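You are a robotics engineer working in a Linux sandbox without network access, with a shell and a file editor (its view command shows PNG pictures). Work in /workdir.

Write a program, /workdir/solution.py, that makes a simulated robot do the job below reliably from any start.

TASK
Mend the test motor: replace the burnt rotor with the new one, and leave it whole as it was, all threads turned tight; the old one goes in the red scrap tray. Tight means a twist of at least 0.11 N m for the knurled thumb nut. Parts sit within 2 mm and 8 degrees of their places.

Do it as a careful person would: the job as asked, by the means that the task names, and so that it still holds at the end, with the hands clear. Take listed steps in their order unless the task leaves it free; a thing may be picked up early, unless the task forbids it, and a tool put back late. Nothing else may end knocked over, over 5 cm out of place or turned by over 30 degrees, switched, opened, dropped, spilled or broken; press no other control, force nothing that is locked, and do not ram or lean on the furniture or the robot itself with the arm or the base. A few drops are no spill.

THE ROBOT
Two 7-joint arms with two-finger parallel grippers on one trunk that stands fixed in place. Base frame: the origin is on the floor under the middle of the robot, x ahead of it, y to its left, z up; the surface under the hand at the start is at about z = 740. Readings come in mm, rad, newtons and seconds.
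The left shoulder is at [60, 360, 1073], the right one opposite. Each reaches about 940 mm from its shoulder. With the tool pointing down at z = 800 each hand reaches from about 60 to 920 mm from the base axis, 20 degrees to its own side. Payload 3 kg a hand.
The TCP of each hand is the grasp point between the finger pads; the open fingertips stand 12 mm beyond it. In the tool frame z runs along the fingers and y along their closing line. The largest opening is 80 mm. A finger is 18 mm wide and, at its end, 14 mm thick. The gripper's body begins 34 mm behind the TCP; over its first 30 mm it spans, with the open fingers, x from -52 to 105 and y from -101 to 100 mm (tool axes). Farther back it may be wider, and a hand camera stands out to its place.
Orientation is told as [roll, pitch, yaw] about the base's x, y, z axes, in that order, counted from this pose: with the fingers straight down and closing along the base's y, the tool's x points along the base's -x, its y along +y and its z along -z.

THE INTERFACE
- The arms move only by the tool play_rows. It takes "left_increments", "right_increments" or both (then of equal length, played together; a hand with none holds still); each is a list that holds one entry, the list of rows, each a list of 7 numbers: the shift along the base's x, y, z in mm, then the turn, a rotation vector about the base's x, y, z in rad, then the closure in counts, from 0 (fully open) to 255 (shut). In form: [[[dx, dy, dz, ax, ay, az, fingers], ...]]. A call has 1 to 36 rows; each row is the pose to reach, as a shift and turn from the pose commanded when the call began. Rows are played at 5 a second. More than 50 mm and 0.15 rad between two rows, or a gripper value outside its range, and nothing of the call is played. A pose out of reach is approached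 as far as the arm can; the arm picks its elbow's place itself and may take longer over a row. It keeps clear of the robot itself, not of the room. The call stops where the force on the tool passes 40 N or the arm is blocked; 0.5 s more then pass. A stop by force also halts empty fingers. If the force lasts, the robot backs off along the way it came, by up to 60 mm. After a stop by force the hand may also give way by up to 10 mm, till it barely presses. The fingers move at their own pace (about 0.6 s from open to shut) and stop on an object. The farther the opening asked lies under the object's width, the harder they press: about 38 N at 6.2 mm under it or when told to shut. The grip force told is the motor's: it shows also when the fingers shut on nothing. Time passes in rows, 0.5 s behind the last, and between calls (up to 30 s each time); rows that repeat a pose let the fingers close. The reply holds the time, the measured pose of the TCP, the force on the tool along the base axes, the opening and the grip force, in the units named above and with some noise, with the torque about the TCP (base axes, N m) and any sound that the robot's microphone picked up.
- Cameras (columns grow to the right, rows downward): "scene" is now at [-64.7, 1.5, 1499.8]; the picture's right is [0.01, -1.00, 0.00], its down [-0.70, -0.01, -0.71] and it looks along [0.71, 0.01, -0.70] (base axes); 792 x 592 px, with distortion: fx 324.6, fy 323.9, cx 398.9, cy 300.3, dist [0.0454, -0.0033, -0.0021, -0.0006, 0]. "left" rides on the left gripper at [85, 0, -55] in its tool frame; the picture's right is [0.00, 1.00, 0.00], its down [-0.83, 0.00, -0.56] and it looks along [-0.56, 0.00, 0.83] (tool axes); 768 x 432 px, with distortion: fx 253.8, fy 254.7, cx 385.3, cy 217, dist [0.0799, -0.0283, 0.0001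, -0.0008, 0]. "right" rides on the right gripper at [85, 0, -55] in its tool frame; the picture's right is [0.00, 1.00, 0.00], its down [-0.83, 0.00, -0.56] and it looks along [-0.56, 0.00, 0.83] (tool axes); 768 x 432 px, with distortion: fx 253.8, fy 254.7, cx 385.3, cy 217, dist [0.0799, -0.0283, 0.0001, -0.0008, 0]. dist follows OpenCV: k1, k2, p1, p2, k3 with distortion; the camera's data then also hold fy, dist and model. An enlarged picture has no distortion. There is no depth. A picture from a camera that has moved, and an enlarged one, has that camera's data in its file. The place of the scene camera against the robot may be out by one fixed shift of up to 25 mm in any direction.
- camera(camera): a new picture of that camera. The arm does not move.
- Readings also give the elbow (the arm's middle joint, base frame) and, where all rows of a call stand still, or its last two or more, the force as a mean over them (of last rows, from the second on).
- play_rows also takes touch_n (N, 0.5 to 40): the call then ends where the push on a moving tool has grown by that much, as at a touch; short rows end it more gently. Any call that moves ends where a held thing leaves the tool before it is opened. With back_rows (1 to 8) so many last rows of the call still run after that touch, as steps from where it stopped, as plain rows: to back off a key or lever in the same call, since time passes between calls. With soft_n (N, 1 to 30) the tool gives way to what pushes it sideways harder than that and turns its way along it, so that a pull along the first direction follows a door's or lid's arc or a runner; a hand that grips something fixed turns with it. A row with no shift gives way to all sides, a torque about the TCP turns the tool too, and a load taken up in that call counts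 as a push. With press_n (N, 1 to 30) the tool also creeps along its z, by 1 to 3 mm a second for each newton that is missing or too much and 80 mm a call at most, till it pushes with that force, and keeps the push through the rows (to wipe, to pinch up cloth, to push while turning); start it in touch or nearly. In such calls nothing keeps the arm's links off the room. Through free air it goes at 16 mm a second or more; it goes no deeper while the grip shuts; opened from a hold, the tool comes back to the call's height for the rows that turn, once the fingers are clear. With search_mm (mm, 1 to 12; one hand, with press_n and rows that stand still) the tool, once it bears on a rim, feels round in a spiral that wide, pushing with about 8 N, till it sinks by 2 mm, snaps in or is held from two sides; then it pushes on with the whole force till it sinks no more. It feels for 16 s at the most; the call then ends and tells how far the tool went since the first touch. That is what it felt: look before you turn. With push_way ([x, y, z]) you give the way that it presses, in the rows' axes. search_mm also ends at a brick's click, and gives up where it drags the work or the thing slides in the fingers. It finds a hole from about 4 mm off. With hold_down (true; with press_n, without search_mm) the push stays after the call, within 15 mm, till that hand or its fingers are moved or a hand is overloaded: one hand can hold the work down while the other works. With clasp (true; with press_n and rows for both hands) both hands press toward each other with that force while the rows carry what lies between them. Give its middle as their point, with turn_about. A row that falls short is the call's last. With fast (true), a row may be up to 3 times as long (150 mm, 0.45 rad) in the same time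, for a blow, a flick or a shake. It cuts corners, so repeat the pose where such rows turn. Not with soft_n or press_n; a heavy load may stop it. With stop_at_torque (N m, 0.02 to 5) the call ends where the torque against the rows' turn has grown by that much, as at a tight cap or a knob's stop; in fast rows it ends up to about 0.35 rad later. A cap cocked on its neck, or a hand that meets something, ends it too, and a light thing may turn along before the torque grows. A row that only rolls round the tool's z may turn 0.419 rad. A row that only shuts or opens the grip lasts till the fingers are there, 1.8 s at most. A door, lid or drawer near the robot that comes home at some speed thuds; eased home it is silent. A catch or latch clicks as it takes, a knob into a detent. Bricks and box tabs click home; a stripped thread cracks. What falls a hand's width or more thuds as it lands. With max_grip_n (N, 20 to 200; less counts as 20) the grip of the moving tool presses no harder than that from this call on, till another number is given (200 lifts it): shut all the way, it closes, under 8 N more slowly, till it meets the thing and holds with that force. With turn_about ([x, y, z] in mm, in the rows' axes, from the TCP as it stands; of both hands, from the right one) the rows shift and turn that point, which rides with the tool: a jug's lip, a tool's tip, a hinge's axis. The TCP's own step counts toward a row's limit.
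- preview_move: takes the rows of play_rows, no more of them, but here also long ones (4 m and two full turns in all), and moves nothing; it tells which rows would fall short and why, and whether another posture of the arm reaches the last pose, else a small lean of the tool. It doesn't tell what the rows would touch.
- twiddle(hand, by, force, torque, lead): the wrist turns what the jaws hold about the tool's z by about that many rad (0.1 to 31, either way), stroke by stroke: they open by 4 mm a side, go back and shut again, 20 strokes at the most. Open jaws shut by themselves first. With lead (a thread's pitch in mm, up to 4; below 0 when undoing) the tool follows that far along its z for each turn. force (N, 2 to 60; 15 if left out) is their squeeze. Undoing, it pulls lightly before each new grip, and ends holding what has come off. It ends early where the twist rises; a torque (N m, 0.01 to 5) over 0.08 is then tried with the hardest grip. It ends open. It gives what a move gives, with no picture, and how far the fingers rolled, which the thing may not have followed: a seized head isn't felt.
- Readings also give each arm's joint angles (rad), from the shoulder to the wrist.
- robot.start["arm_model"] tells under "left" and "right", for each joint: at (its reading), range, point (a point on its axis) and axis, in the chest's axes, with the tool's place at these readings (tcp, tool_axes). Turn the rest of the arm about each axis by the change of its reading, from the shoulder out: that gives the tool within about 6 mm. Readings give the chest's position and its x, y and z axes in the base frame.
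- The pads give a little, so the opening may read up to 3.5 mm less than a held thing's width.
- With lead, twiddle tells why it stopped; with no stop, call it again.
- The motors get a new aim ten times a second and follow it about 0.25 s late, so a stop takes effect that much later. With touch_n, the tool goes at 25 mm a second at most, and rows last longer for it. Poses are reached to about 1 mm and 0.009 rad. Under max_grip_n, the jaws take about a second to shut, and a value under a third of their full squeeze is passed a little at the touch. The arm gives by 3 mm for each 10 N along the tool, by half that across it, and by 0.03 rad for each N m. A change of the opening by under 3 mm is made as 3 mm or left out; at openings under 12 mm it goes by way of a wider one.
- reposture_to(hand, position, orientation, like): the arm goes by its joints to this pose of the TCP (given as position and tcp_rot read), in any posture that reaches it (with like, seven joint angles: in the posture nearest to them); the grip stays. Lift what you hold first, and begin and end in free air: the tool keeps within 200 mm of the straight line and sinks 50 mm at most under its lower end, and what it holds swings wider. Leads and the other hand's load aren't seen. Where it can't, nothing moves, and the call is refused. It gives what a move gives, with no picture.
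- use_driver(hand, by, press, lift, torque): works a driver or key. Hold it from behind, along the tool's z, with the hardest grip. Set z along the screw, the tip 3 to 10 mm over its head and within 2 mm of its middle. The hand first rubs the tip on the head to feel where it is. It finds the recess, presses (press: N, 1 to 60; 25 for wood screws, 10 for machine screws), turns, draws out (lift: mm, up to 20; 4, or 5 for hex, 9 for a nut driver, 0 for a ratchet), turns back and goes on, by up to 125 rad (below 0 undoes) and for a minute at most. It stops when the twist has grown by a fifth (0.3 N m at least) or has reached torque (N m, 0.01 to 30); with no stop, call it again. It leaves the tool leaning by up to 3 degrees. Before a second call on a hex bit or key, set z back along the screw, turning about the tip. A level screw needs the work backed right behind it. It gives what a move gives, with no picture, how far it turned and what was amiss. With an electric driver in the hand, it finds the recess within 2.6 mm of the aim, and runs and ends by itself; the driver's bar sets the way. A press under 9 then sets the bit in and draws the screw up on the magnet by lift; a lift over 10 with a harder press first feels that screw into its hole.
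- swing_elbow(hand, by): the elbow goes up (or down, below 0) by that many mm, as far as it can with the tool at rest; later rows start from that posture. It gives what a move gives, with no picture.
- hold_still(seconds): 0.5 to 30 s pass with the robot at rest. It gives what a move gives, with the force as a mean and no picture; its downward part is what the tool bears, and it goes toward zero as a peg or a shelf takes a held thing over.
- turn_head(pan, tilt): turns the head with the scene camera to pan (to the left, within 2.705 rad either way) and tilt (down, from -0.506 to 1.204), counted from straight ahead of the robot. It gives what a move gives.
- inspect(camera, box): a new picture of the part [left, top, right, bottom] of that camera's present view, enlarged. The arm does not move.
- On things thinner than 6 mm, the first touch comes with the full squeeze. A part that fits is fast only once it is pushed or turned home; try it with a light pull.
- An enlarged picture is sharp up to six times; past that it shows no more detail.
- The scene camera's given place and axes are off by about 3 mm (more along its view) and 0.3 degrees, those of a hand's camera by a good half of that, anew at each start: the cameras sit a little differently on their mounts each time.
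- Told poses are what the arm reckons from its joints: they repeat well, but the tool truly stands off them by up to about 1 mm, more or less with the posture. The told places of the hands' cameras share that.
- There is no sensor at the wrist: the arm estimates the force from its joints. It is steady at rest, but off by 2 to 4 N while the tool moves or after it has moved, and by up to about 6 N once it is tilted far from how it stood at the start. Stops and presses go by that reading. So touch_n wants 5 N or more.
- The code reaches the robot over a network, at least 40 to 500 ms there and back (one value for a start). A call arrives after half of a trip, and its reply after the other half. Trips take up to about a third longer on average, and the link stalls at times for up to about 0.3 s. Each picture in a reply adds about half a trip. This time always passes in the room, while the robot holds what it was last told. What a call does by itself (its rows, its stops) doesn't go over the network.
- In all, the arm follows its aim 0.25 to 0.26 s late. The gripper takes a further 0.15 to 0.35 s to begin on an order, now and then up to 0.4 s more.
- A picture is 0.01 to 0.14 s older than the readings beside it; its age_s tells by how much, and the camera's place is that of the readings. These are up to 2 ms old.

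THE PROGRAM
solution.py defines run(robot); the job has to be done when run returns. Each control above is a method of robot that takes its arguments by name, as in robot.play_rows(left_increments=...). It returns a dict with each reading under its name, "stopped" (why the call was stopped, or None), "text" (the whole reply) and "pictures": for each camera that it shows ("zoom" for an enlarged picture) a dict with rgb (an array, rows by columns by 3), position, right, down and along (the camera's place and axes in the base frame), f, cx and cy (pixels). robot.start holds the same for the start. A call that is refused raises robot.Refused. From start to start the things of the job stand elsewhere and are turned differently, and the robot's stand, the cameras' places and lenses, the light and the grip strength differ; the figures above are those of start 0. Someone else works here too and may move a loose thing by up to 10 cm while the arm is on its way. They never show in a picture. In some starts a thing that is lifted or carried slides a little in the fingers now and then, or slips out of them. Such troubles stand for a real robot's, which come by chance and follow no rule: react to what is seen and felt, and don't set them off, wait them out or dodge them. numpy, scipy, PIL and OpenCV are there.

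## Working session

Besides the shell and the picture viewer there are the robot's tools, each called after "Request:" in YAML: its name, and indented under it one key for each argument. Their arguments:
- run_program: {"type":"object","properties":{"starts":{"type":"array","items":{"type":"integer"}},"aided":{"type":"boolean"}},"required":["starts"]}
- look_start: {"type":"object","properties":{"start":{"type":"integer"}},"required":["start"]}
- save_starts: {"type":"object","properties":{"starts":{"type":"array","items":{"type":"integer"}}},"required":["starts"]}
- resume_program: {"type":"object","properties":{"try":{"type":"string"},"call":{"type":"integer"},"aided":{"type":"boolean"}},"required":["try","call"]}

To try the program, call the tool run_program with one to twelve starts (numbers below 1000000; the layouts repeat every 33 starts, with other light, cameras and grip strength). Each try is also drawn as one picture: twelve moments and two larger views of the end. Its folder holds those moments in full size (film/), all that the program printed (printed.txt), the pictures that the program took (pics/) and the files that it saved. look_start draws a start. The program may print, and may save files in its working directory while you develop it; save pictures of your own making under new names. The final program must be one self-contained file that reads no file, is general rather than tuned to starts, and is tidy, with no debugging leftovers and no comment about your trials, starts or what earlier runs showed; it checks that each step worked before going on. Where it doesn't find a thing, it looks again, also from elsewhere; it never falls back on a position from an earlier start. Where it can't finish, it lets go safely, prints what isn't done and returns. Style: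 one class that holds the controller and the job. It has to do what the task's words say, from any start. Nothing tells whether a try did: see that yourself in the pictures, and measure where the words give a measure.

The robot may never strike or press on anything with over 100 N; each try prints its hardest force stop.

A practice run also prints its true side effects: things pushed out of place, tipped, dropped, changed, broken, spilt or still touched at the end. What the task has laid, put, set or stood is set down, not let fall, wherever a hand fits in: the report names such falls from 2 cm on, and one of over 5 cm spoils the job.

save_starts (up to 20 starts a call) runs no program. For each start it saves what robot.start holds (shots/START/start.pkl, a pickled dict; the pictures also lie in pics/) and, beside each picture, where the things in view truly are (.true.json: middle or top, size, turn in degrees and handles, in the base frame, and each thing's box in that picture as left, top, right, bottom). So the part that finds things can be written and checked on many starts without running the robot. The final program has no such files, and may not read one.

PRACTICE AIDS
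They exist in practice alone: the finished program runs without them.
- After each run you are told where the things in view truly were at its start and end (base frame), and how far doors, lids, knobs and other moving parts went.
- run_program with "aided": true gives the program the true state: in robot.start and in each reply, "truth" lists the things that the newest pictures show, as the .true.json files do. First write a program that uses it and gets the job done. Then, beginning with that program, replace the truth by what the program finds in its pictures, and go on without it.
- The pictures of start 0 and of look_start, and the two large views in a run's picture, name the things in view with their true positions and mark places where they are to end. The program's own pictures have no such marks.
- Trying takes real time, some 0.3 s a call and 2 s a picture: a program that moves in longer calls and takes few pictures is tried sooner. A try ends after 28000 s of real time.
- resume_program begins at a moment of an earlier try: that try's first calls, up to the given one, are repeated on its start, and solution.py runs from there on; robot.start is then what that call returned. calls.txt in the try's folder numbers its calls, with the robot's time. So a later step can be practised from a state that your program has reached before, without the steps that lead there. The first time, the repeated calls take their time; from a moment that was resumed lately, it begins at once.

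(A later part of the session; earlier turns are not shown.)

View /tmp/a.png

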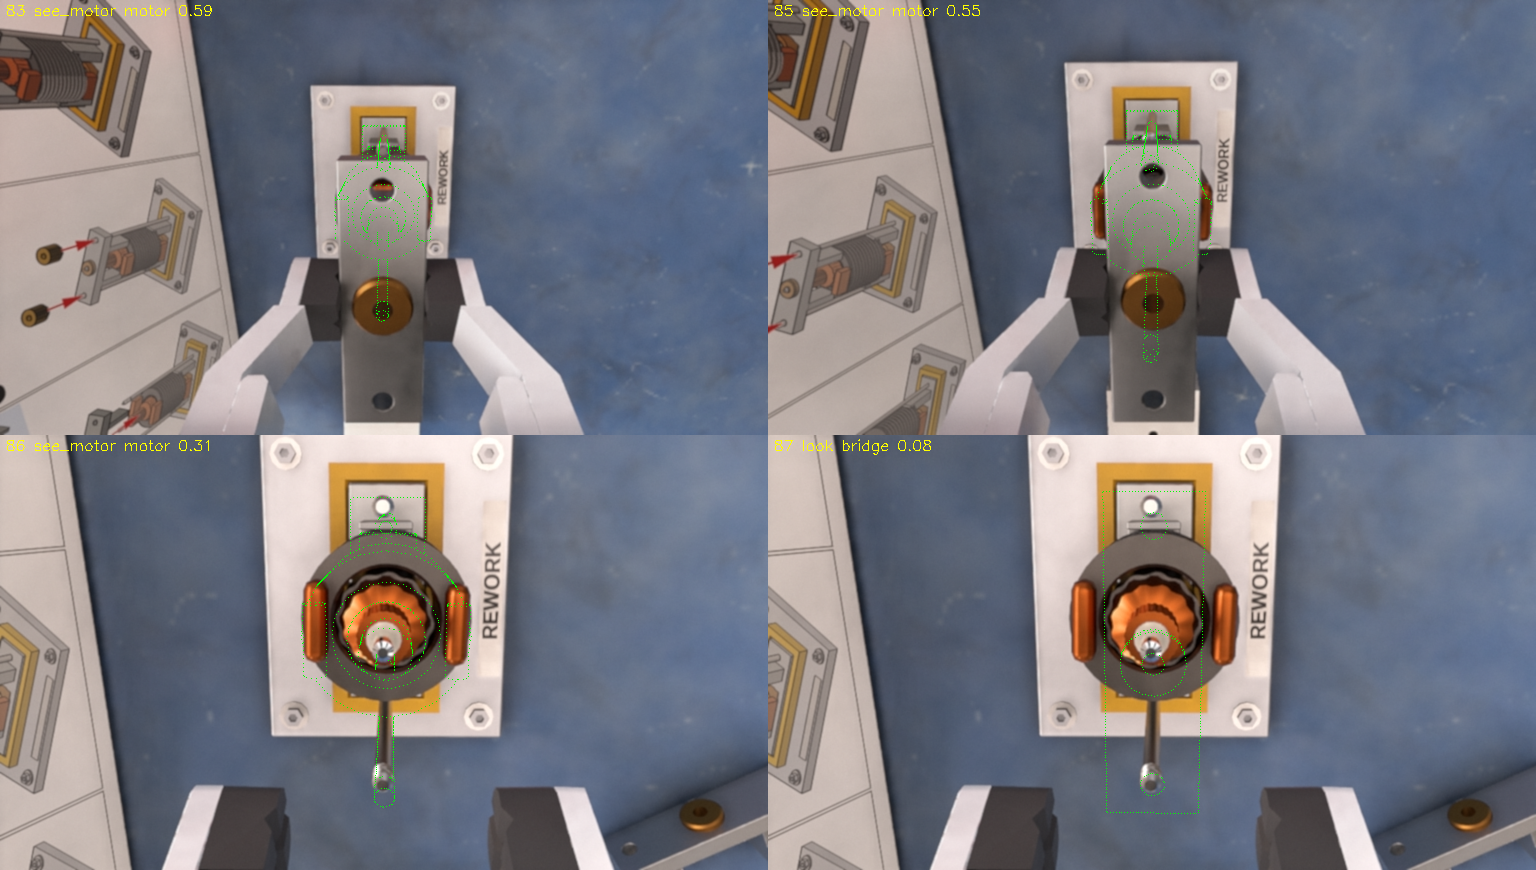

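```bash
cd /workdir/dev; ls; wc -l src/*.py; cat src/a_head.py
```

```text
an1.py
badmap.py
bak
cat.py
dbg.py
dbg_old.py
dropmap.py
e1.py
e10.py
e11.py
e12.py
e2.py
e3.py
e4.py
e5.py
e6.py
e7.py
e8.py
e9.py
ed.py
fake.py
geo.py
kin0.py
kin1.py
land.py
lg.sh
lu.py
lu2.py
lu3.py
lu4.py
lu5.py
lu6.py
lu7.py
merr.py
mk.sh
mkbad.py
mkres.py
off.py
old
qd.py
rep.py
slips.py
sp.py
src
st.py
sv.py
sw1.py
t1.py
t10.py
t11.py
t12.py
t13.py
t14.py
t15.py
t2.py
t3.py
t4.py
t5.py
t6.py
t7.py
t8.py
t9.py
tw.py
viz.py
xlib.py
  161 src/a_head.py
  187 src/b_parts.py
  236 src/b_sight.py
  279 src/c_motion.py
  213 src/d_look.py
  522 src/e_handle.py
 1598 total
"""Mend the test motor: change its burnt rotor for the new one and close it up again.

Lengths are in mm and angles in rad, in the robot's base frame. A pose is a pair (p, R).
Things are found by fitting their shapes to the pictures of the hand cameras. A step that goes
wrong raises RuntimeError; it is taken up again once all that was lost has been found.
"""
from types import SimpleNamespace

import cv2
import numpy as np
from scipy.spatial.transform import Rotation

HANDS = ("left", "right")
SIDE = {"left": 1, "right": -1}
TABLE = 740.0
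UP = np.array([0.0, 0.0, 1.0])
EYE = np.eye(3)
DOWN = np.diag([-1.0, 1.0, -1.0])
FLIP = np.diag([-1.0, -1.0, 1.0])
AHEAD = np.array([750.0, 0.0, TABLE])
REST_POSE = {hand: (np.array([600.0, 440.0 * SIDE[hand], 1080.0]), DOWN) for hand in HANDS}
SURVEY_POSE = {hand: (np.array([585.0, 170.0 * SIDE[hand], 1080.0]), DOWN) for hand in HANDS}


# ---- Geometry

def unit(v):
    v = np.asarray(v, float)
    return v / np.linalg.norm(v, axis=-1, keepdims=True)


def turn(rotvec):
    return Rotation.from_rotvec(rotvec).as_matrix()


def rotvec(R):
    return Rotation.from_matrix(R).as_rotvec()


def wrap(angle):
    return (angle + np.pi) % (2 * np.pi) - np.pi


def level(angle):
    return np.stack([np.cos(angle), np.sin(angle), np.zeros_like(angle)], -1)


def swing(a, b):
    """The rotation vector that takes one direction to another by the shortest way."""
    axis = np.cross(a, b)
    size = np.linalg.norm(axis)
    return axis * np.arctan2(size, a @ b) / max(size, 1e-9)


def upright(yaw):
    """The tool pointing down."""
    return turn(UP * yaw) @ DOWN


def slanted(azimuth, tilt):
    """The tool coming in from the side of the azimuth, with its camera on that side."""
    return turn(UP * azimuth) @ turn([0, tilt, 0]) @ FLIP @ DOWN


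def compose(a, b):
    return a[0] + a[1] @ b[0], a[1] @ b[1]


def stacked(poses):
    """Many poses as one pair of arrays."""
    return tuple(map(np.array, zip(*poses)))


def inverse(pose):
    return -pose[1].T @ pose[0], pose[1].T


def raised(pose, by):
    return pose[0] + UP * by, pose[1]


def backed(pose, by):
    return pose[0] - pose[1][..., 2] * by, pose[1]


def apart(a, b):
    """The distance between two poses and the angle between their z axes."""
    return np.linalg.norm(a[0] - b[0]), np.linalg.norm(swing(a[1][:, 2], b[1][:, 2]))


def line(start, end, step=40.0):
    """Poses from start to end, one row apart."""
    shift, spin = end[0] - start[0], rotvec(end[1] @ start[1].T)
    count = int(max(np.linalg.norm(shift) / step, np.linalg.norm(spin) / 0.14)) + 1
    return [(start[0] + shift * f, turn(spin * f) @ start[1]) for f in np.arange(1, count + 1) / count]


def boxes(*corners):
    """Boxes from pairs of opposite corners; the rows of one are middle, half sizes and three axes."""
    low, high = np.array(corners, float).transpose(1, 0, 2)
    return np.array([[(a + b) / 2, np.abs(b - a) / 2, *EYE] for a, b in zip(low, high)])


def placed(shape, p, R):
    """The boxes of a shape at one pose or at many."""
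    out = np.einsum("...ij,bkj->...bki", R, shape)
    out[..., 0, :] += np.asarray(p)[..., None, :]
    out[..., 1, :] = shape[:, 1]
    return out


def heights(b):
    """The lowest and the highest z of each box."""
    half = (np.abs(b[..., 2:, 2]) * b[..., 1, :]).sum(-1)
    return b[..., 0, 2] - half, b[..., 0, 2] + half


def box_gap(a, b):
    """The widest gap along a separating axis between each box of a and each of b; rough from 20 mm on."""
    axes = b[:, 2:].reshape(-1, 3).T
    reach = (np.abs(a[..., 2:, :] @ axes) * a[..., 1, :, None]).sum(-2) + b[:, 1].ravel()
    gaps = np.abs(a[..., 0, :] @ axes - (b[:, 2:] @ b[:, 0, :, None]).ravel()) - reach
    gaps = gaps.reshape(*a.shape[:-2], len(b), 3).max(-1)
    close = np.nonzero(gaps < 20)
    a, b = a[close[:-1]], b[close[-1]]
    axes = np.concatenate([a[:, 2:], np.cross(a[:, 2:, None], b[:, None, 2:]).reshape(-1, 9, 3)], 1)
    size = np.linalg.norm(axes, axis=-1)
    reach = sum(np.abs(axes @ box[:, 2:].swapaxes(1, 2)) @ box[:, 1, :, None] for box in (a, b))
    gap = (np.abs(axes @ (b[:, 0] - a[:, 0])[..., None]) - reach)[..., 0]
    gaps[close] = np.maximum(gaps[close], np.where(size > 1e-3, gap / np.maximum(size, 1e-3), -np.inf).max(-1))
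    return gaps


def point_gap(p, b):
    """The signed distance from each point to each box."""
    along = p @ b[:, 2:].reshape(-1, 3).T - (b[:, 2:] @ b[:, 0, :, None]).ravel()
    d = np.abs(along).reshape(*p.shape[:-1], len(b), 3) - b[:, 1]
    return np.linalg.norm(np.maximum(d, 0), axis=-1) + np.minimum(d.max(-1), 0)


# ---- The robot's shape

def hand_boxes(opening):
    """The hand with its camera and, after these, the fingers, in the tool frame."""
    return boxes(((-24, -101, -60), (24, 101, -34)), ((-33, -101, -126), (33, 101, -60)),
                 ((-52, -25, -100), (-20, 25, -45)), ((62, -22, -85), (105, 22, -34)), ((20, -10, -105), (80, 10, -50)),
                 *[((-wide, side * opening / 2, back), (wide, side * (opening / 2 + thick), front)) for side in (-1, 1)
                   for wide, thick, back, front in ((9, 14, -8, 12), (10, 21, -20, -8), (11, 27, -34, -20))])


def headroom_lacking(opening, p, R, floor=TABLE):
    """How much higher each pose of the tool has to be for the hand to clear the table and the fingers a floor."""
    low = heights(placed(hand_boxes(opening), p, R))[0]
    return np.maximum(np.maximum(TABLE + 4 - low[:, :5].min(1), np.maximum(floor, TABLE) + 1.5 - low[:, 5:].min(1)), 0)


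# Balls round the right arm: the joint each follows, its place from the wrist with all joints at zero, its radius.
LINKS = np.array([(3, 82, 0, -384, 72), (3, 40, 0, -330, 62), (4, 0, 0, -265, 57), (4, 0, 10, -210, 56),
                  (4, 0, 45, -160, 48), (4, 0, 70, -120, 42), (4, 0, 85, -80, 40), (4, 0, 85, -40, 45),
                  (4, 0, 80, 0, 52), (5, 0, 10, 0, 56), (5, -44, 0, -10, 55), (5, -88, 0, -45, 48),
                  (5, -88, 0, 20, 48), (6, -88, 0, 70, 47), (6, -148, 0, 85, 30), (6, -28, 0, 85, 30)])
```

```bash
cd /workdir/dev; cat src/b_parts.py src/b_sight.py
```

```text
# ---- The things

MAT, RED, COPPER, BRASS, PALE, DARK, STEEL, PRINT, ANY = range(9)


def block(colour, low, high, R=EYE):
    """A convex piece is a colour, a lower and an upper ring of corners, and the box round them."""
    ring = [(low[0], low[1]), (high[0], low[1]), (high[0], high[1]), (low[0], high[1])]
    rings = np.array([[(*corner, z) for corner in ring] for z in (low[2], high[2])], float)
    return moved([(colour, rings, boxes((low, high))[0])], (0, 0, 0), R)


def disc(colour, low, high, radius, upper_radius=None, at=(0, 0)):
    ring = level(np.arange(20) * np.pi / 10)
    rings = np.array([ring * r * 1.008 + (*at, z) for z, r in ((low, radius), (high, upper_radius or radius))])
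    return [(colour, rings, boxes((rings.min((0, 1)), rings.max((0, 1))))[0])]


def moved(pieces, p, R=EYE):
    return [(colour, rings @ R.T + p, placed(box[None], p, R)[0]) for colour, rings, box in pieces]


def paired(pieces):
    return pieces + moved(pieces, (0, 0, 0), FLIP)


def solid(pieces):
    """The faces, edges and boxes of a thing that is made of convex pieces."""
    normals, corners, ends, sides, sharp, first = [], [], [], [], [], []
    for _, (low, high), _ in pieces:
        n, start = len(low), len(normals)
        first.append(start)
        floor = unit(np.cross(low[2] - low[0], low[1] - low[0]))
        normals += [*unit(np.cross(np.roll(low, -1, 0) - low, high - low)), floor, -floor]
        corners += [*low, low[0], high[0]]
        for i in range(n):
            ends += [(low[i - 1], low[i]), (high[i - 1], high[i]), (low[i], high[i])]
            sides += [(start + (i - 1) % n, start + other) for other in (n, n + 1, i)]
            sharp += [True, True, n == 4]
    return SimpleNamespace(normals=np.array(normals), offsets=np.multiply(normals, corners).sum(1), first=first,
                           ends=np.array(ends), sides=np.array(sides), sharp=np.array(sharp),
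                           colours=np.array([piece[0] for piece in pieces]),
                           boxes=np.array([piece[2] for piece in pieces]),
                           radius=np.linalg.norm(ends, axis=-1).max())


def rotor(winding):
    return (disc(STEEL, -42, 54.3, 2.3) + disc(PALE, -31.2, -25, 5) + disc(winding, -25, -22.5, 5, 11)
            + disc(winding, -22.5, -16.3, 11, 13.3) + disc(STEEL, -16.3, 16.3, 14)
            + disc(winding, 16.3, 23.3, 13.3, 11.2) + disc(winding, 23.3, 26.2, 11.2, 5) + disc(winding, 26.2, 39.5, 7))


def foot(shape, R):
    """How high a shape's origin stands when it rests on a flat top with these axes."""
    return -(shape.ends @ R[2]).min()


def grip(p, R, width, cost=0.0, skew=np.zeros(3)):
    """The tool's pose in a part's frame as the fingers come, turned by a skew, and once they have squared the part
    between them. Parts are fitted with the grips that cost less than 1."""
    p, angle = np.array(p, float), np.linalg.norm(skew)
    opening = width / np.cos(angle) + 18 * np.tan(angle) + (9 if angle else 12)
    return SimpleNamespace(pose=(p, turn(skew) @ R), shut=(p, R), width=width, opening=opening,
                           cost=cost + bool(angle) + 3 * angle)


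def pinch(point, back, azimuth, tilt, roll, width, cost, skew=np.zeros(3)):
    """A grip that comes at a point from the side of the azimuth, with the TCP so far short of it."""
    R = slanted(azimuth, tilt) @ turn(UP * roll)
    return grip(point - R[:, 2] * back, R, width, cost, skew)


def skews(axes, *angles):
    return [np.zeros(3)] + [EYE[axis] * angle * way for axis in axes for angle in angles for way in (1, -1)]


def usable(name, grips):
    """Those of the grips in which the part is in the way of neither hand nor fingers, the cheapest first."""
    def gap(grip):
        return box_gap(placed(hand_boxes(grip.width + 4), *grip.shut), SHAPES[name].boxes).min()

    return sorted((grip for grip in grips if gap(grip) > 0.2), key=lambda grip: grip.cost)


# Each thing's frame has z up as it stands in use. The studs lie along the motor's y.
STUD, PITCH, THREAD = 33.0, 0.8, 4.9
TIGHT = 0.11
STROKE = 5.2
# The height of the TCP over a tight nut's middle at which turning fingers pass over the bearing and the shaft.
TURNING = 12.0
LEAD = PITCH * STROKE / (2 * np.pi)
# The angle by which a nut turns from the start of its thread to its seat.
TURNS = 2 * np.pi * THREAD / PITCH
NUTS = ("left nut", "right nut")
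BIG_THINGS = ("leaflet", "tray", "holder")
SEATS = {"burnt rotor": (0, 0, 52.3), "new rotor": (0, 0, 52.3), "bridge": (0, 0, 102),
         "left nut": (0, STUD, 108.5), "right nut": (0, -STUD, 108.5)}
LYING = turn([0, -np.pi / 2, 0])
PIECES = {
    "table": block(MAT, (0, -560, -40), (1090, 560, 0)) + block(ANY, (0, -1500, -40), (1800, 1500, -0.1)),
    "leaflet": (block(PRINT, (-3, -210, 0), (0, 210, 306), turn([0, -0.518, 0]))
                + block(PRINT, (-193, -210, 0), (-151, 210, 255))),
    "tray": (block(RED, (-65, -80, 0), (65, 80, 3))
             + paired(block(RED, (60, -80, 0), (65, 80, 40)) + block(RED, (-65, 75, 0), (65, 80, 40))
                      + block(RED, (60, -86, 35), (71, 86, 40)) + block(RED, (-71, 75, 35), (71, 86, 40)))),
    "holder": block(PALE, (-30, -35, 0), (30, 35, 16)) + disc(DARK, 15, 16.1, 3),
    "base": (block(PALE, (-47.5, -61, 0), (47.5, 61, 8))
             + paired(block(BRASS, (16, -48, 8), (22, 48, 16)) + block(BRASS, (-22, 42, 8), (22, 48, 16)))),
    "motor": (block(PALE, (-14, -41, 8), (14, 41, 16)) + block(STEEL, (-10, -28, 16), (10, 28, 32))
              + disc(DARK, 32, 70, 25) + disc(DARK, 69, 70.1, 16)
              + paired(moved(disc(COPPER, -10.5, 10.5, 3.3), (20.5, 0, 75.5), turn([np.pi / 2, 0, 0]))
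                       + disc(STEEL, 16, 99, 2.4, at=(0, STUD)) + disc(PALE, 99, 105.8, 2.5, at=(0, STUD))
                       + disc(PALE, 105.8, 107, 2.5, 1.4, (0, STUD)))),
    "bridge": (block(PALE, (-12, -41, -8), (12, 41, 0)) + disc(COPPER, 0, 3, 8) + disc(STEEL, 2, 3.1, 2.7)
               + paired(block(STEEL, (-8, 17, -32), (8, 25, -8)) + disc(STEEL, -8.1, 0.1, 3.1, at=(0, STUD)))),
    "burnt rotor": rotor(DARK),
    "new rotor": rotor(COPPER),
    **{nut: disc(BRASS, -3.5, 6.5, 9) + disc(BRASS, -6.5, -3.5, 5.5) + disc(ANY, -6.55, 6.55, 2.8)
       for nut in NUTS},
}
PIECES["whole"] = PIECES["base"] + PIECES["motor"] + [
    piece for name in ("bridge", *NUTS) for piece in moved(PIECES[name], SEATS[name])]
SHAPES = {name: solid(pieces) for name, pieces in PIECES.items()}
# The colour by which each thing is picked out.
KEYS = {"leaflet": PRINT, "tray": RED, "whole": BRASS, "holder": PALE, "bridge": PALE,
        "burnt rotor": DARK, "new rotor": COPPER, **{nut: BRASS for nut in NUTS}}
# Heights over the seat at which each kind of part is clear of the motor, and is about to enter it.
LIFTS = {"nut": (25, 12), "rotor": (115, 62), "bridge": (45, 20)}
# How much higher than meant each kind of part may be gripped.
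RISES = {"nut": 9, "rotor": 9, "bridge": 7}
# Turns that leave each kind of part as it is.
SAME = {"nut": turn(np.outer(np.arange(24) * np.pi / 12, UP)), "rotor": turn(np.outer(np.arange(48) * np.pi / 24, UP)),
        "bridge": EYE[None]}
QUARTER, ROLLS = np.pi / 2, (0, np.pi)
GRIPS = {
    "nut": [grip((0, 0, 8.5), DOWN, 18)]
    + [pinch((0, 0, 1.5), 5, 0, tilt, roll, 18, 1) for tilt in np.arange(1, 19) * np.pi / 18 for roll in ROLLS]
    + [pinch((0, 0, 0), 5, 0, QUARTER, roll + QUARTER, 13, 3) for roll in ROLLS],
    "rotor": [grip((2, 0, 44), slanted(0, np.pi / 4), 14)] + usable("new rotor", [
        pinch((0, 0, z), 0, 0, QUARTER + tilt, roll, width, 1 + abs(z) / 15 + 2 * abs(tilt), skew)
        for z, width in ((0, 28), (10, 28), (-10, 28), (39, 14), (-42, 5), (50, 5)) for roll in ROLLS
        for skew in skews([0], 0.2, 0.4, 0.6) for tilt in (0, 0.25, -0.25, 0.5, -0.5, 0.8, -0.8)]),
    "bridge": usable("bridge", [
        pinch((0, y, -4), 4, QUARTER, tilt, roll, 24, 3 * abs(np.sin(tilt / 2)) + abs(y) / 10, skew)
        for y in (0, 15, -15, 28, -28) for tilt in np.arange(-7, 9) * np.pi / 8 for roll in ROLLS
        for skew in skews([1], 0.3) + skews([2], 0.3, 0.6)[1:]])
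    + [pinch((0, 0, -26), 8, side, tilt, roll, 50, 2, skew)
       for side in ROLLS for tilt in np.arange(1.1, 3.2, 0.17) for roll in ROLLS for skew in skews([0, 2], 0.3)]
    + [pinch((0, y, -2.5), 4, side + tilt, QUARTER, roll + QUARTER, width, 3, skew)
       for y, width in ((0, 11), (36, 8), (-36, 8)) for side in ROLLS for tilt in (0, 0.3, -0.3, 0.6, -0.6)
       for roll in ROLLS for skew in skews([0], 0.3, 0.6) + skews([1], 0.3)[1:]],
}
# The ways each kind of part lies on a flat top, each with a grip that takes it on towards the first of them.
RESTS = {"nut": [(EYE, GRIPS["nut"][0]), (LYING, pinch((0, 0, 1.5), 5, 0, 0.7, 0, 18, 1)),
                 (DOWN, pinch((0, 0, 1.5), 5, 0, 2.27, 0, 18, 1))],
         "rotor": [(LYING, GRIPS["rotor"][0])],
         "bridge": [(EYE, GRIPS["bridge"][0])]
         + [(turn([0, -1.43 * np.cos(side), 0]), pinch((0, 0, -26), 8, side, 1.1, np.pi, 50, 2)) for side in ROLLS]
         + [(DOWN, pinch((0, 0, -26), 8, 0, 2.63, np.pi, 50, 2))]}
# How far each kind of part may lean when it is let go, and still falls into its rest.
LEANS = {"nut": (0, 0.35, -0.35), "rotor": (0, 0.3, 0.5), "bridge": (0, 0.2, -0.2)}
# The tool's orientations for sweeping with a fingertip.
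SWEEPING = np.array([turn(UP * yaw) @ turn([sideways, forward, 0]) @ DOWN for sideways in (0, 0.15, -0.15, 0.35, -0.35)
                     for forward in (0, 0.15, -0.15, 0.3, -0.3, 0.5, -0.5, 0.75, -0.75, 1, -1)
                     for yaw in np.arange(24) * np.pi / 12])


def kind(name):
    return name.split()[-1]


def squared(name, pose):
    """A part's pose as seen, less what can't be seen well: a slight lean, and a round part's roll."""
    p, R = pose
    axis = UP * np.sign(R[2, 2]) if abs(R[2, 2]) > 0.99 else R[:, 2]
    if kind(name) == "bridge":
        return p, turn(swing(R[:, 2], axis)) @ R
    x = unit(UP - axis * axis[2] + [1e-6, 0, 0])
    return p, np.column_stack([x, np.cross(axis, x), axis])


def leaned(name, poses):
    """The poses in which a part may be let go to come to rest in one of the given ones."""
    return [(p + UP * (foot(SHAPES[name], R @ tip) - foot(SHAPES[name], R)), R @ tip)
            for tip in turn(np.outer(LEANS[kind(name)], [0, 1, 0])) for p, R in poses]


# ---- Pictures

def optics(picture):
    """The camera's data of a picture, with pixel centres at whole numbers."""
    return SimpleNamespace(place=np.array(picture["position"], float),
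                           axes=np.array([picture["right"], picture["down"], picture["along"]], float),
                           focal=np.array([picture["f"], picture.get("fy", picture["f"])]),
                           middle=np.array([picture["cx"], picture["cy"]]) - 0.5,
                           dist=picture.get("dist", (0, 0)), size=np.array(picture["rgb"].shape[1::-1]))


def mounted(view, pose):
    """The same view with its camera at a pose."""
    return SimpleNamespace(**{**vars(view), "place": pose[0], "axes": pose[1].T})


def project(view, points):
    """The pixels of points, and their depths."""
    seen = (points - view.place) @ view.axes.T
    depth = seen[..., 2]
    flat = seen[..., :2] / np.maximum(depth, 1.0)[..., None]
    square = np.minimum((flat ** 2).sum(-1, keepdims=True), 2.5)
    return flat * (1 + view.dist[0] * square + view.dist[1] * square ** 2) * view.focal + view.middle, depth


def rays(view, pixels):
    """The ways from the camera through pixels, per unit of depth."""
    bent = (pixels - view.middle) / view.focal
    flat = bent
    for _ in range(4):
        square = np.minimum((flat ** 2).sum(-1, keepdims=True), 2.5)
        flat = bent / (1 + view.dist[0] * square + view.dist[1] * square ** 2)
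    return flat @ view.axes[:2] + view.axes[2]


def cast(origin, ways, scene):
    """For each ray the depth, the colour and the number of the first (shape, p, R) of the scene that it meets."""
    depth, colour, which = np.full(len(ways), np.inf), np.full(len(ways), ANY), np.full(len(ways), -1)
    for number, (shape, p, R) in enumerate(scene):
        near = np.flatnonzero(np.linalg.norm(np.cross(unit(ways), p - origin), axis=1) < shape.radius)
        normals = shape.normals @ R.T
        slope = ways[near] @ normals.T + 1e-12
        reach = (shape.offsets - normals @ (origin - p)) / slope
        enter = np.maximum.reduceat(np.where(slope < 0, reach, -np.inf), shape.first, 1)
        leave = np.minimum.reduceat(np.where(slope > 0, reach, np.inf), shape.first, 1)
        enter[(enter > leave) | (enter < 0)] = np.inf
        nearer = enter.min(1) < depth[near]
        near, enter = near[nearer], enter[nearer]
        depth[near], colour[near], which[near] = enter.min(1), shape.colours[enter.argmin(1)], number
    return depth, colour, which


def outline(view, shape, p, R, spacing):
    """Points about so far apart on the shape's edges that face the camera, and the edges' ways."""
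    facing = (shape.normals @ (R.T @ (view.place - p)) > shape.offsets)[shape.sides]
    a, b = (shape.ends[(facing[:, 0] != facing[:, 1]) | facing[:, 0] & shape.sharp] @ R.T + p).swapaxes(0, 1)
    ends = np.cumsum(np.linalg.norm(b - a, axis=1))
    along = np.arange(spacing / 2, ends[-1], spacing)
    edge = np.searchsorted(ends, along)
    way = unit(b - a)[edge]
    return b[edge] - way * (ends[edge] - along)[:, None], way


def ramp(value, none, full):
    return np.clip((value - none) / (full - none), 0, 1)


def tones(rgb):
    """Warmth, greenness and brightness; a colour cast shifts each by a constant."""
    red, green, blue = np.log(rgb + 6.0).transpose(2, 0, 1)
    return np.dstack([red - blue, green - (red + blue) / 2, (red + green + blue) / 3])


def mat_tones(view):
    """The tones of the bench mat, from a view in which it fills most of the bench ahead."""
    ways = rays(view, np.stack(np.meshgrid(*(np.arange(0, n, 4) for n in view.size)), -1))
    on_top = view.place + ways * (TABLE - view.place[2]) / ways[..., 2:]
    return np.median(tones(view.rgb)[::4, ::4][(np.abs(on_top[..., :2] - (850, 0)) < (200, 500)).all(-1)], 0)


def colour_shares(rgb, mat):
    """How well each pixel goes with each colour, from 0 to 1, given the tones of the bench mat."""
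    warmth, green, bright = (tones(rgb) - mat).transpose(2, 0, 1)
    thing, strong = ramp(warmth, 0.18, 0.36), ramp(warmth, 0.7, 1.0)
    hue = green / np.maximum(warmth - 0.5, 0.3)
    red, grey = ramp(hue, -0.2, -0.4), thing * (1 - strong)
    glare = ramp(rgb[..., 0], 235, 250) * ramp(rgb[..., 1] - rgb[..., 2], 8, 20)
    return np.dstack([1 - thing, strong * red, strong * (1 - red) * ramp(hue, 0.24, 0.17),
                      np.maximum(ramp(warmth, 0.5, 0.75) * ramp(hue, 0.12, 0.2), glare), grey * ramp(bright, -0.5, -0.1),
                      grey * ramp(bright, 0.3, -0.1), grey, thing, np.ones_like(grey)]).astype(np.float32)


def inside(view, pixels, depth, margin=0):
    return (depth > 20) & (pixels >= margin).all(-1) & (pixels <= view.size - 1 - margin).all(-1)


def nearest(view, pixels):
    """The row and the column of each point in the picture."""
    column, row = np.moveaxis(np.clip(pixels + 0.5, 0, view.size - 1).astype(int), -1, 0)
    return row, column


def backdrop(view, scene, stride=3):
    """The depth at each pixel if only the scene were there, and how well the picture goes with that."""
    grid = np.stack(np.meshgrid(*(np.arange(n)[1::stride] for n in view.size)), -1)
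    depth, colour, which = cast(view.place, rays(view, grid.reshape(-1, 2)), scene + view.own)
    depth[(which < 0) | (which >= len(scene))] = 0
    rows, columns = (np.minimum(np.arange(n) // stride, m - 1) for n, m in zip(view.size[::-1], grid.shape))
    depth, colour = (a.reshape(grid.shape[:2])[rows][:, columns] for a in (depth, colour))
    return depth, np.take_along_axis(view.shares, colour[..., None], 2)[..., 0]


def skin(shape, R, rng, count):
    """Points on what shows of a shape's lowest 120 mm from above and in front, and their colours."""
    points, colours = [], []
    corners = shape.ends.reshape(-1, 3) @ R.T
    for eye in (level(np.arange(6) * np.pi / 3) * 0.8 + UP) * 2000:
        ways = unit(rng.uniform(corners.min(0), corners.max(0), (3 * count, 3)) - eye)
        depth, colour, which = cast(eye, ways, [(shape, np.zeros(3), R)])
        points.append(eye + ways[which == 0] * depth[which == 0, None])
        colours.append(colour[which == 0])
    points, colours = np.concatenate(points), np.concatenate(colours)
    order = rng.permutation(np.flatnonzero((points[:, 2] < 120) & (points[:, 0] > -100)))[:count]
    return points[order], colours[order]


def search(views, scene, shape, key, rests, allowed, free):
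    """Likely poses of a shape, best first. Trials start from the rests (a height and axes, turned about the
    vertical) at pixels of the key colour that the scene doesn't account for; free ones may then rise and tip."""
    rng = np.random.default_rng(0)
    behind = [backdrop(view, scene) for view in views]
    spread = np.array([1, 1, free, free, free, 1]) * np.repeat([shape.radius / 2, 1], 3)

    def evidence(p, R, points, colours):
        world = p[:, None] + points @ R.swapaxes(1, 2)
        weight, total = np.where(colours == key, 2.0, 1.0), 0.0
        for view, (far, explained) in zip(views, behind):
            pixels, depth = project(view, world)
            at = nearest(view, pixels)
            gain = 1.7 * view.shares[(*at, colours)] - 0.7 - explained[at]
            total = total + (gain * (inside(view, pixels, depth) & (depth < far[at] + 5))) @ weight
        return np.where(allowed(p, R), total / weight.sum() / len(views), -9.0)

    found = []
    for height, rest in rests:
        points, colours = skin(shape, rest, rng, 500 if shape.radius > 200 else 150)
        p, R = np.zeros((0, 3)), np.zeros((0, 3, 3))
        for view, (far, explained) in zip(views, behind):
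            seeds = np.argwhere((view.shares[..., key] - explained > 0.5) & (far > 0))[:, ::-1]
            if len(seeds) and key in colours:
                count = 6000 // len(views)
                ways, yaws = rays(view, rng.choice(seeds, count)), turn(rng.uniform(-np.pi, np.pi, (count, 1)) * UP)
                spots = (yaws @ rng.choice(points[colours == key], count)[..., None])[..., 0]
                places = view.place + ways * ((height + spots[:, 2] - view.place[2]) / ways[:, 2])[:, None] - spots
                keep = allowed(places, yaws)
                p, R = np.concatenate([p, places[keep]]), np.concatenate([R, yaws[keep]])
        marks = evidence(p, R, points, colours)
        for _ in range(3):
            if not len(p) or marks.max() < -0.5:
                break
            at, axes = p[marks.argmax()], R[marks.argmax()]
            marks[(np.linalg.norm(p - at, axis=1) < shape.radius) & (R[:, :, 0] @ axes[:, 0] > 0.7)] = -9
            for size in 0.25 * 0.8 ** np.arange(12):
                steps = np.vstack([np.zeros(6), size * spread * rng.normal(size=(80, 6))])
                near_p, near_R = at + steps[:, :3], turn(steps[:, 3:]) @ axes
                gains = evidence(near_p, near_R, points, colours)
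                at, axes = near_p[gains.argmax()], near_R[gains.argmax()]
            found.append((gains.max(), (at, axes @ rest)))
    return [pose for mark, pose in sorted(found, key=lambda entry: -entry[0])[:5] if mark > 0]


def edges(view, scene, shape, p, R, reach):
    """Looks for the shape's edges within reach of their places. For each point it returns how a change of pose
    moves it, how far off the edge is, how clear that edge is, and whether two colours should meet there."""
    scale = max(np.linalg.norm(p - view.place), 50) / view.focal[0]
    points, ways = outline(view, shape, p, R, max(3 * scale, shape.radius / 80))
    pixels, depth = project(view, points)
    scene = scene + view.own + [(shape, p, R)]
    keep = np.flatnonzero(inside(view, pixels, depth, 4))
    keep = keep[cast(view.place, (points[keep] - view.place) / depth[keep, None], scene)[0] > depth[keep] - 0.3]
    if not len(keep):
        return np.zeros((0, 6)), *np.zeros((3, 0))
    points, ways, pixels = points[keep], ways[keep], pixels[keep]
    across = unit((project(view, points + 0.1 * ways)[0] - pixels + 1e-9) @ [[0, 1], [-1, 0]])
    slope = np.stack([((project(view, points + 0.1 * axis)[0] - pixels) * across).sum(1) * 10 for axis in EYE], 1)
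    pitch = 1 / np.linalg.norm(slope, axis=1)
    colours = [cast(view.place, rays(view, pixels + side * across), scene)[1] for side in (-1.5, 1.5)]
    steps = np.arange(-int(reach / scale) - 5, int(reach / scale) + 6)
    lines = pixels[:, None] + steps[:, None] * across[:, None]
    rgb = cv2.remap(view.rgb, lines.astype(np.float32), None, cv2.INTER_LINEAR, borderMode=cv2.BORDER_REPLICATE)
    first, second = (view.shares[(*nearest(view, lines), colour[:, None])] for colour in colours)
    contrast = np.linalg.norm(rgb[:, 2:] - rgb[:, :-2], axis=-1)[:, 1:-1] / np.sqrt(rgb.sum(-1) + 30)[:, 2:-2]
    index = np.arange(len(points))
    agrees = first[:, :-4] * second[:, 4:]
    best = (np.sqrt(contrast) * (agrees + 0.15) * np.exp(-(steps[2:-2] / steps[-1]) ** 2))[:, 1:-1].argmax(1) + 1
    for _ in range(2):
        best = np.clip(best + contrast[index[:, None], best[:, None] + [-1, 0, 1]].argmax(1) - 1, 1, len(steps) - 6)
    before, peak, after = contrast[index[:, None], best[:, None] + [-1, 0, 1]].T
    off = steps[best + 2] + np.clip((after - before) / np.maximum(4 * peak - 2 * before - 2 * after, 1e-6), -1, 1)
    clear = ramp(peak, 0.15, 0.8) * (peak >= np.maximum(before, after)) * (0.8 * agrees[index, best] + 0.2)
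    return (np.c_[slope, np.cross(points - p, slope)] * pitch[:, None], off * pitch, clear,
            (colours[0] != colours[1]).astype(float))


def fit(views, scene, shape, pose, spread, reach=4.0, axes=EYE):
    """Fits a shape to the edges in the views; spread is the doubt in the pose's shift and turn, by these axes.
    Returns the pose and the share of its outline that was found."""
    p, R = pose
    axes = np.kron(np.eye(2), axes)
    trust = axes / np.square(spread) @ axes.T
    pixel = min(np.linalg.norm(p - view.place) / view.focal[0] for view in views)
    for reach in reach * np.array([1, 0.6, 0.3, 0.15]):
        effect, off, clear, border = map(np.concatenate, zip(*(edges(view, scene, shape, p, R, reach) for view in views)))
        weight = clear * (0.4 + 0.6 * border) * 30 / max(len(off), 150) / max(pixel, 0.2) ** 2
        step, strayed = np.zeros(6), np.r_[p - pose[0], rotvec(R @ pose[1].T)]
        for width in max(reach, 2 * pixel) * np.array([1, 0.7, 0.5, 0.4]):
            rows = effect.T * weight / (1 + ((off - effect @ step) / width) ** 2) ** 2
            step = np.linalg.solve(rows @ effect + trust, rows @ off - trust @ strayed)
        p, R = p + step[:3], turn(step[3:]) @ R
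    found = clear * (np.abs(off - effect @ step) < 0.5 + 1.5 * pixel)
    share = 0.5 + 0.5 * border
    return (p, R), found @ share / max(share.sum(), 15)


def pad_shape(opening):
    """The sides of the pads and their backing that face the hand's camera."""
    return solid([piece for side in (-1, 1) for colour, inner, outer in ((DARK, 0, 9.4), (PALE, 9.4, 14.2))
                  for low, high in [sorted((side * (opening / 2 + inner), side * (opening / 2 + outer)))]
                  for piece in block(colour, (8.9, low, -6), (9, high, 8.9))])


def finger_shape(opening):
    return solid(paired(block(DARK, (-9, opening / 2, -6), (9, opening / 2 + 14.5, 10))
                        + block(PALE, (-11, opening / 2, -60), (11, 75, -6))))
```

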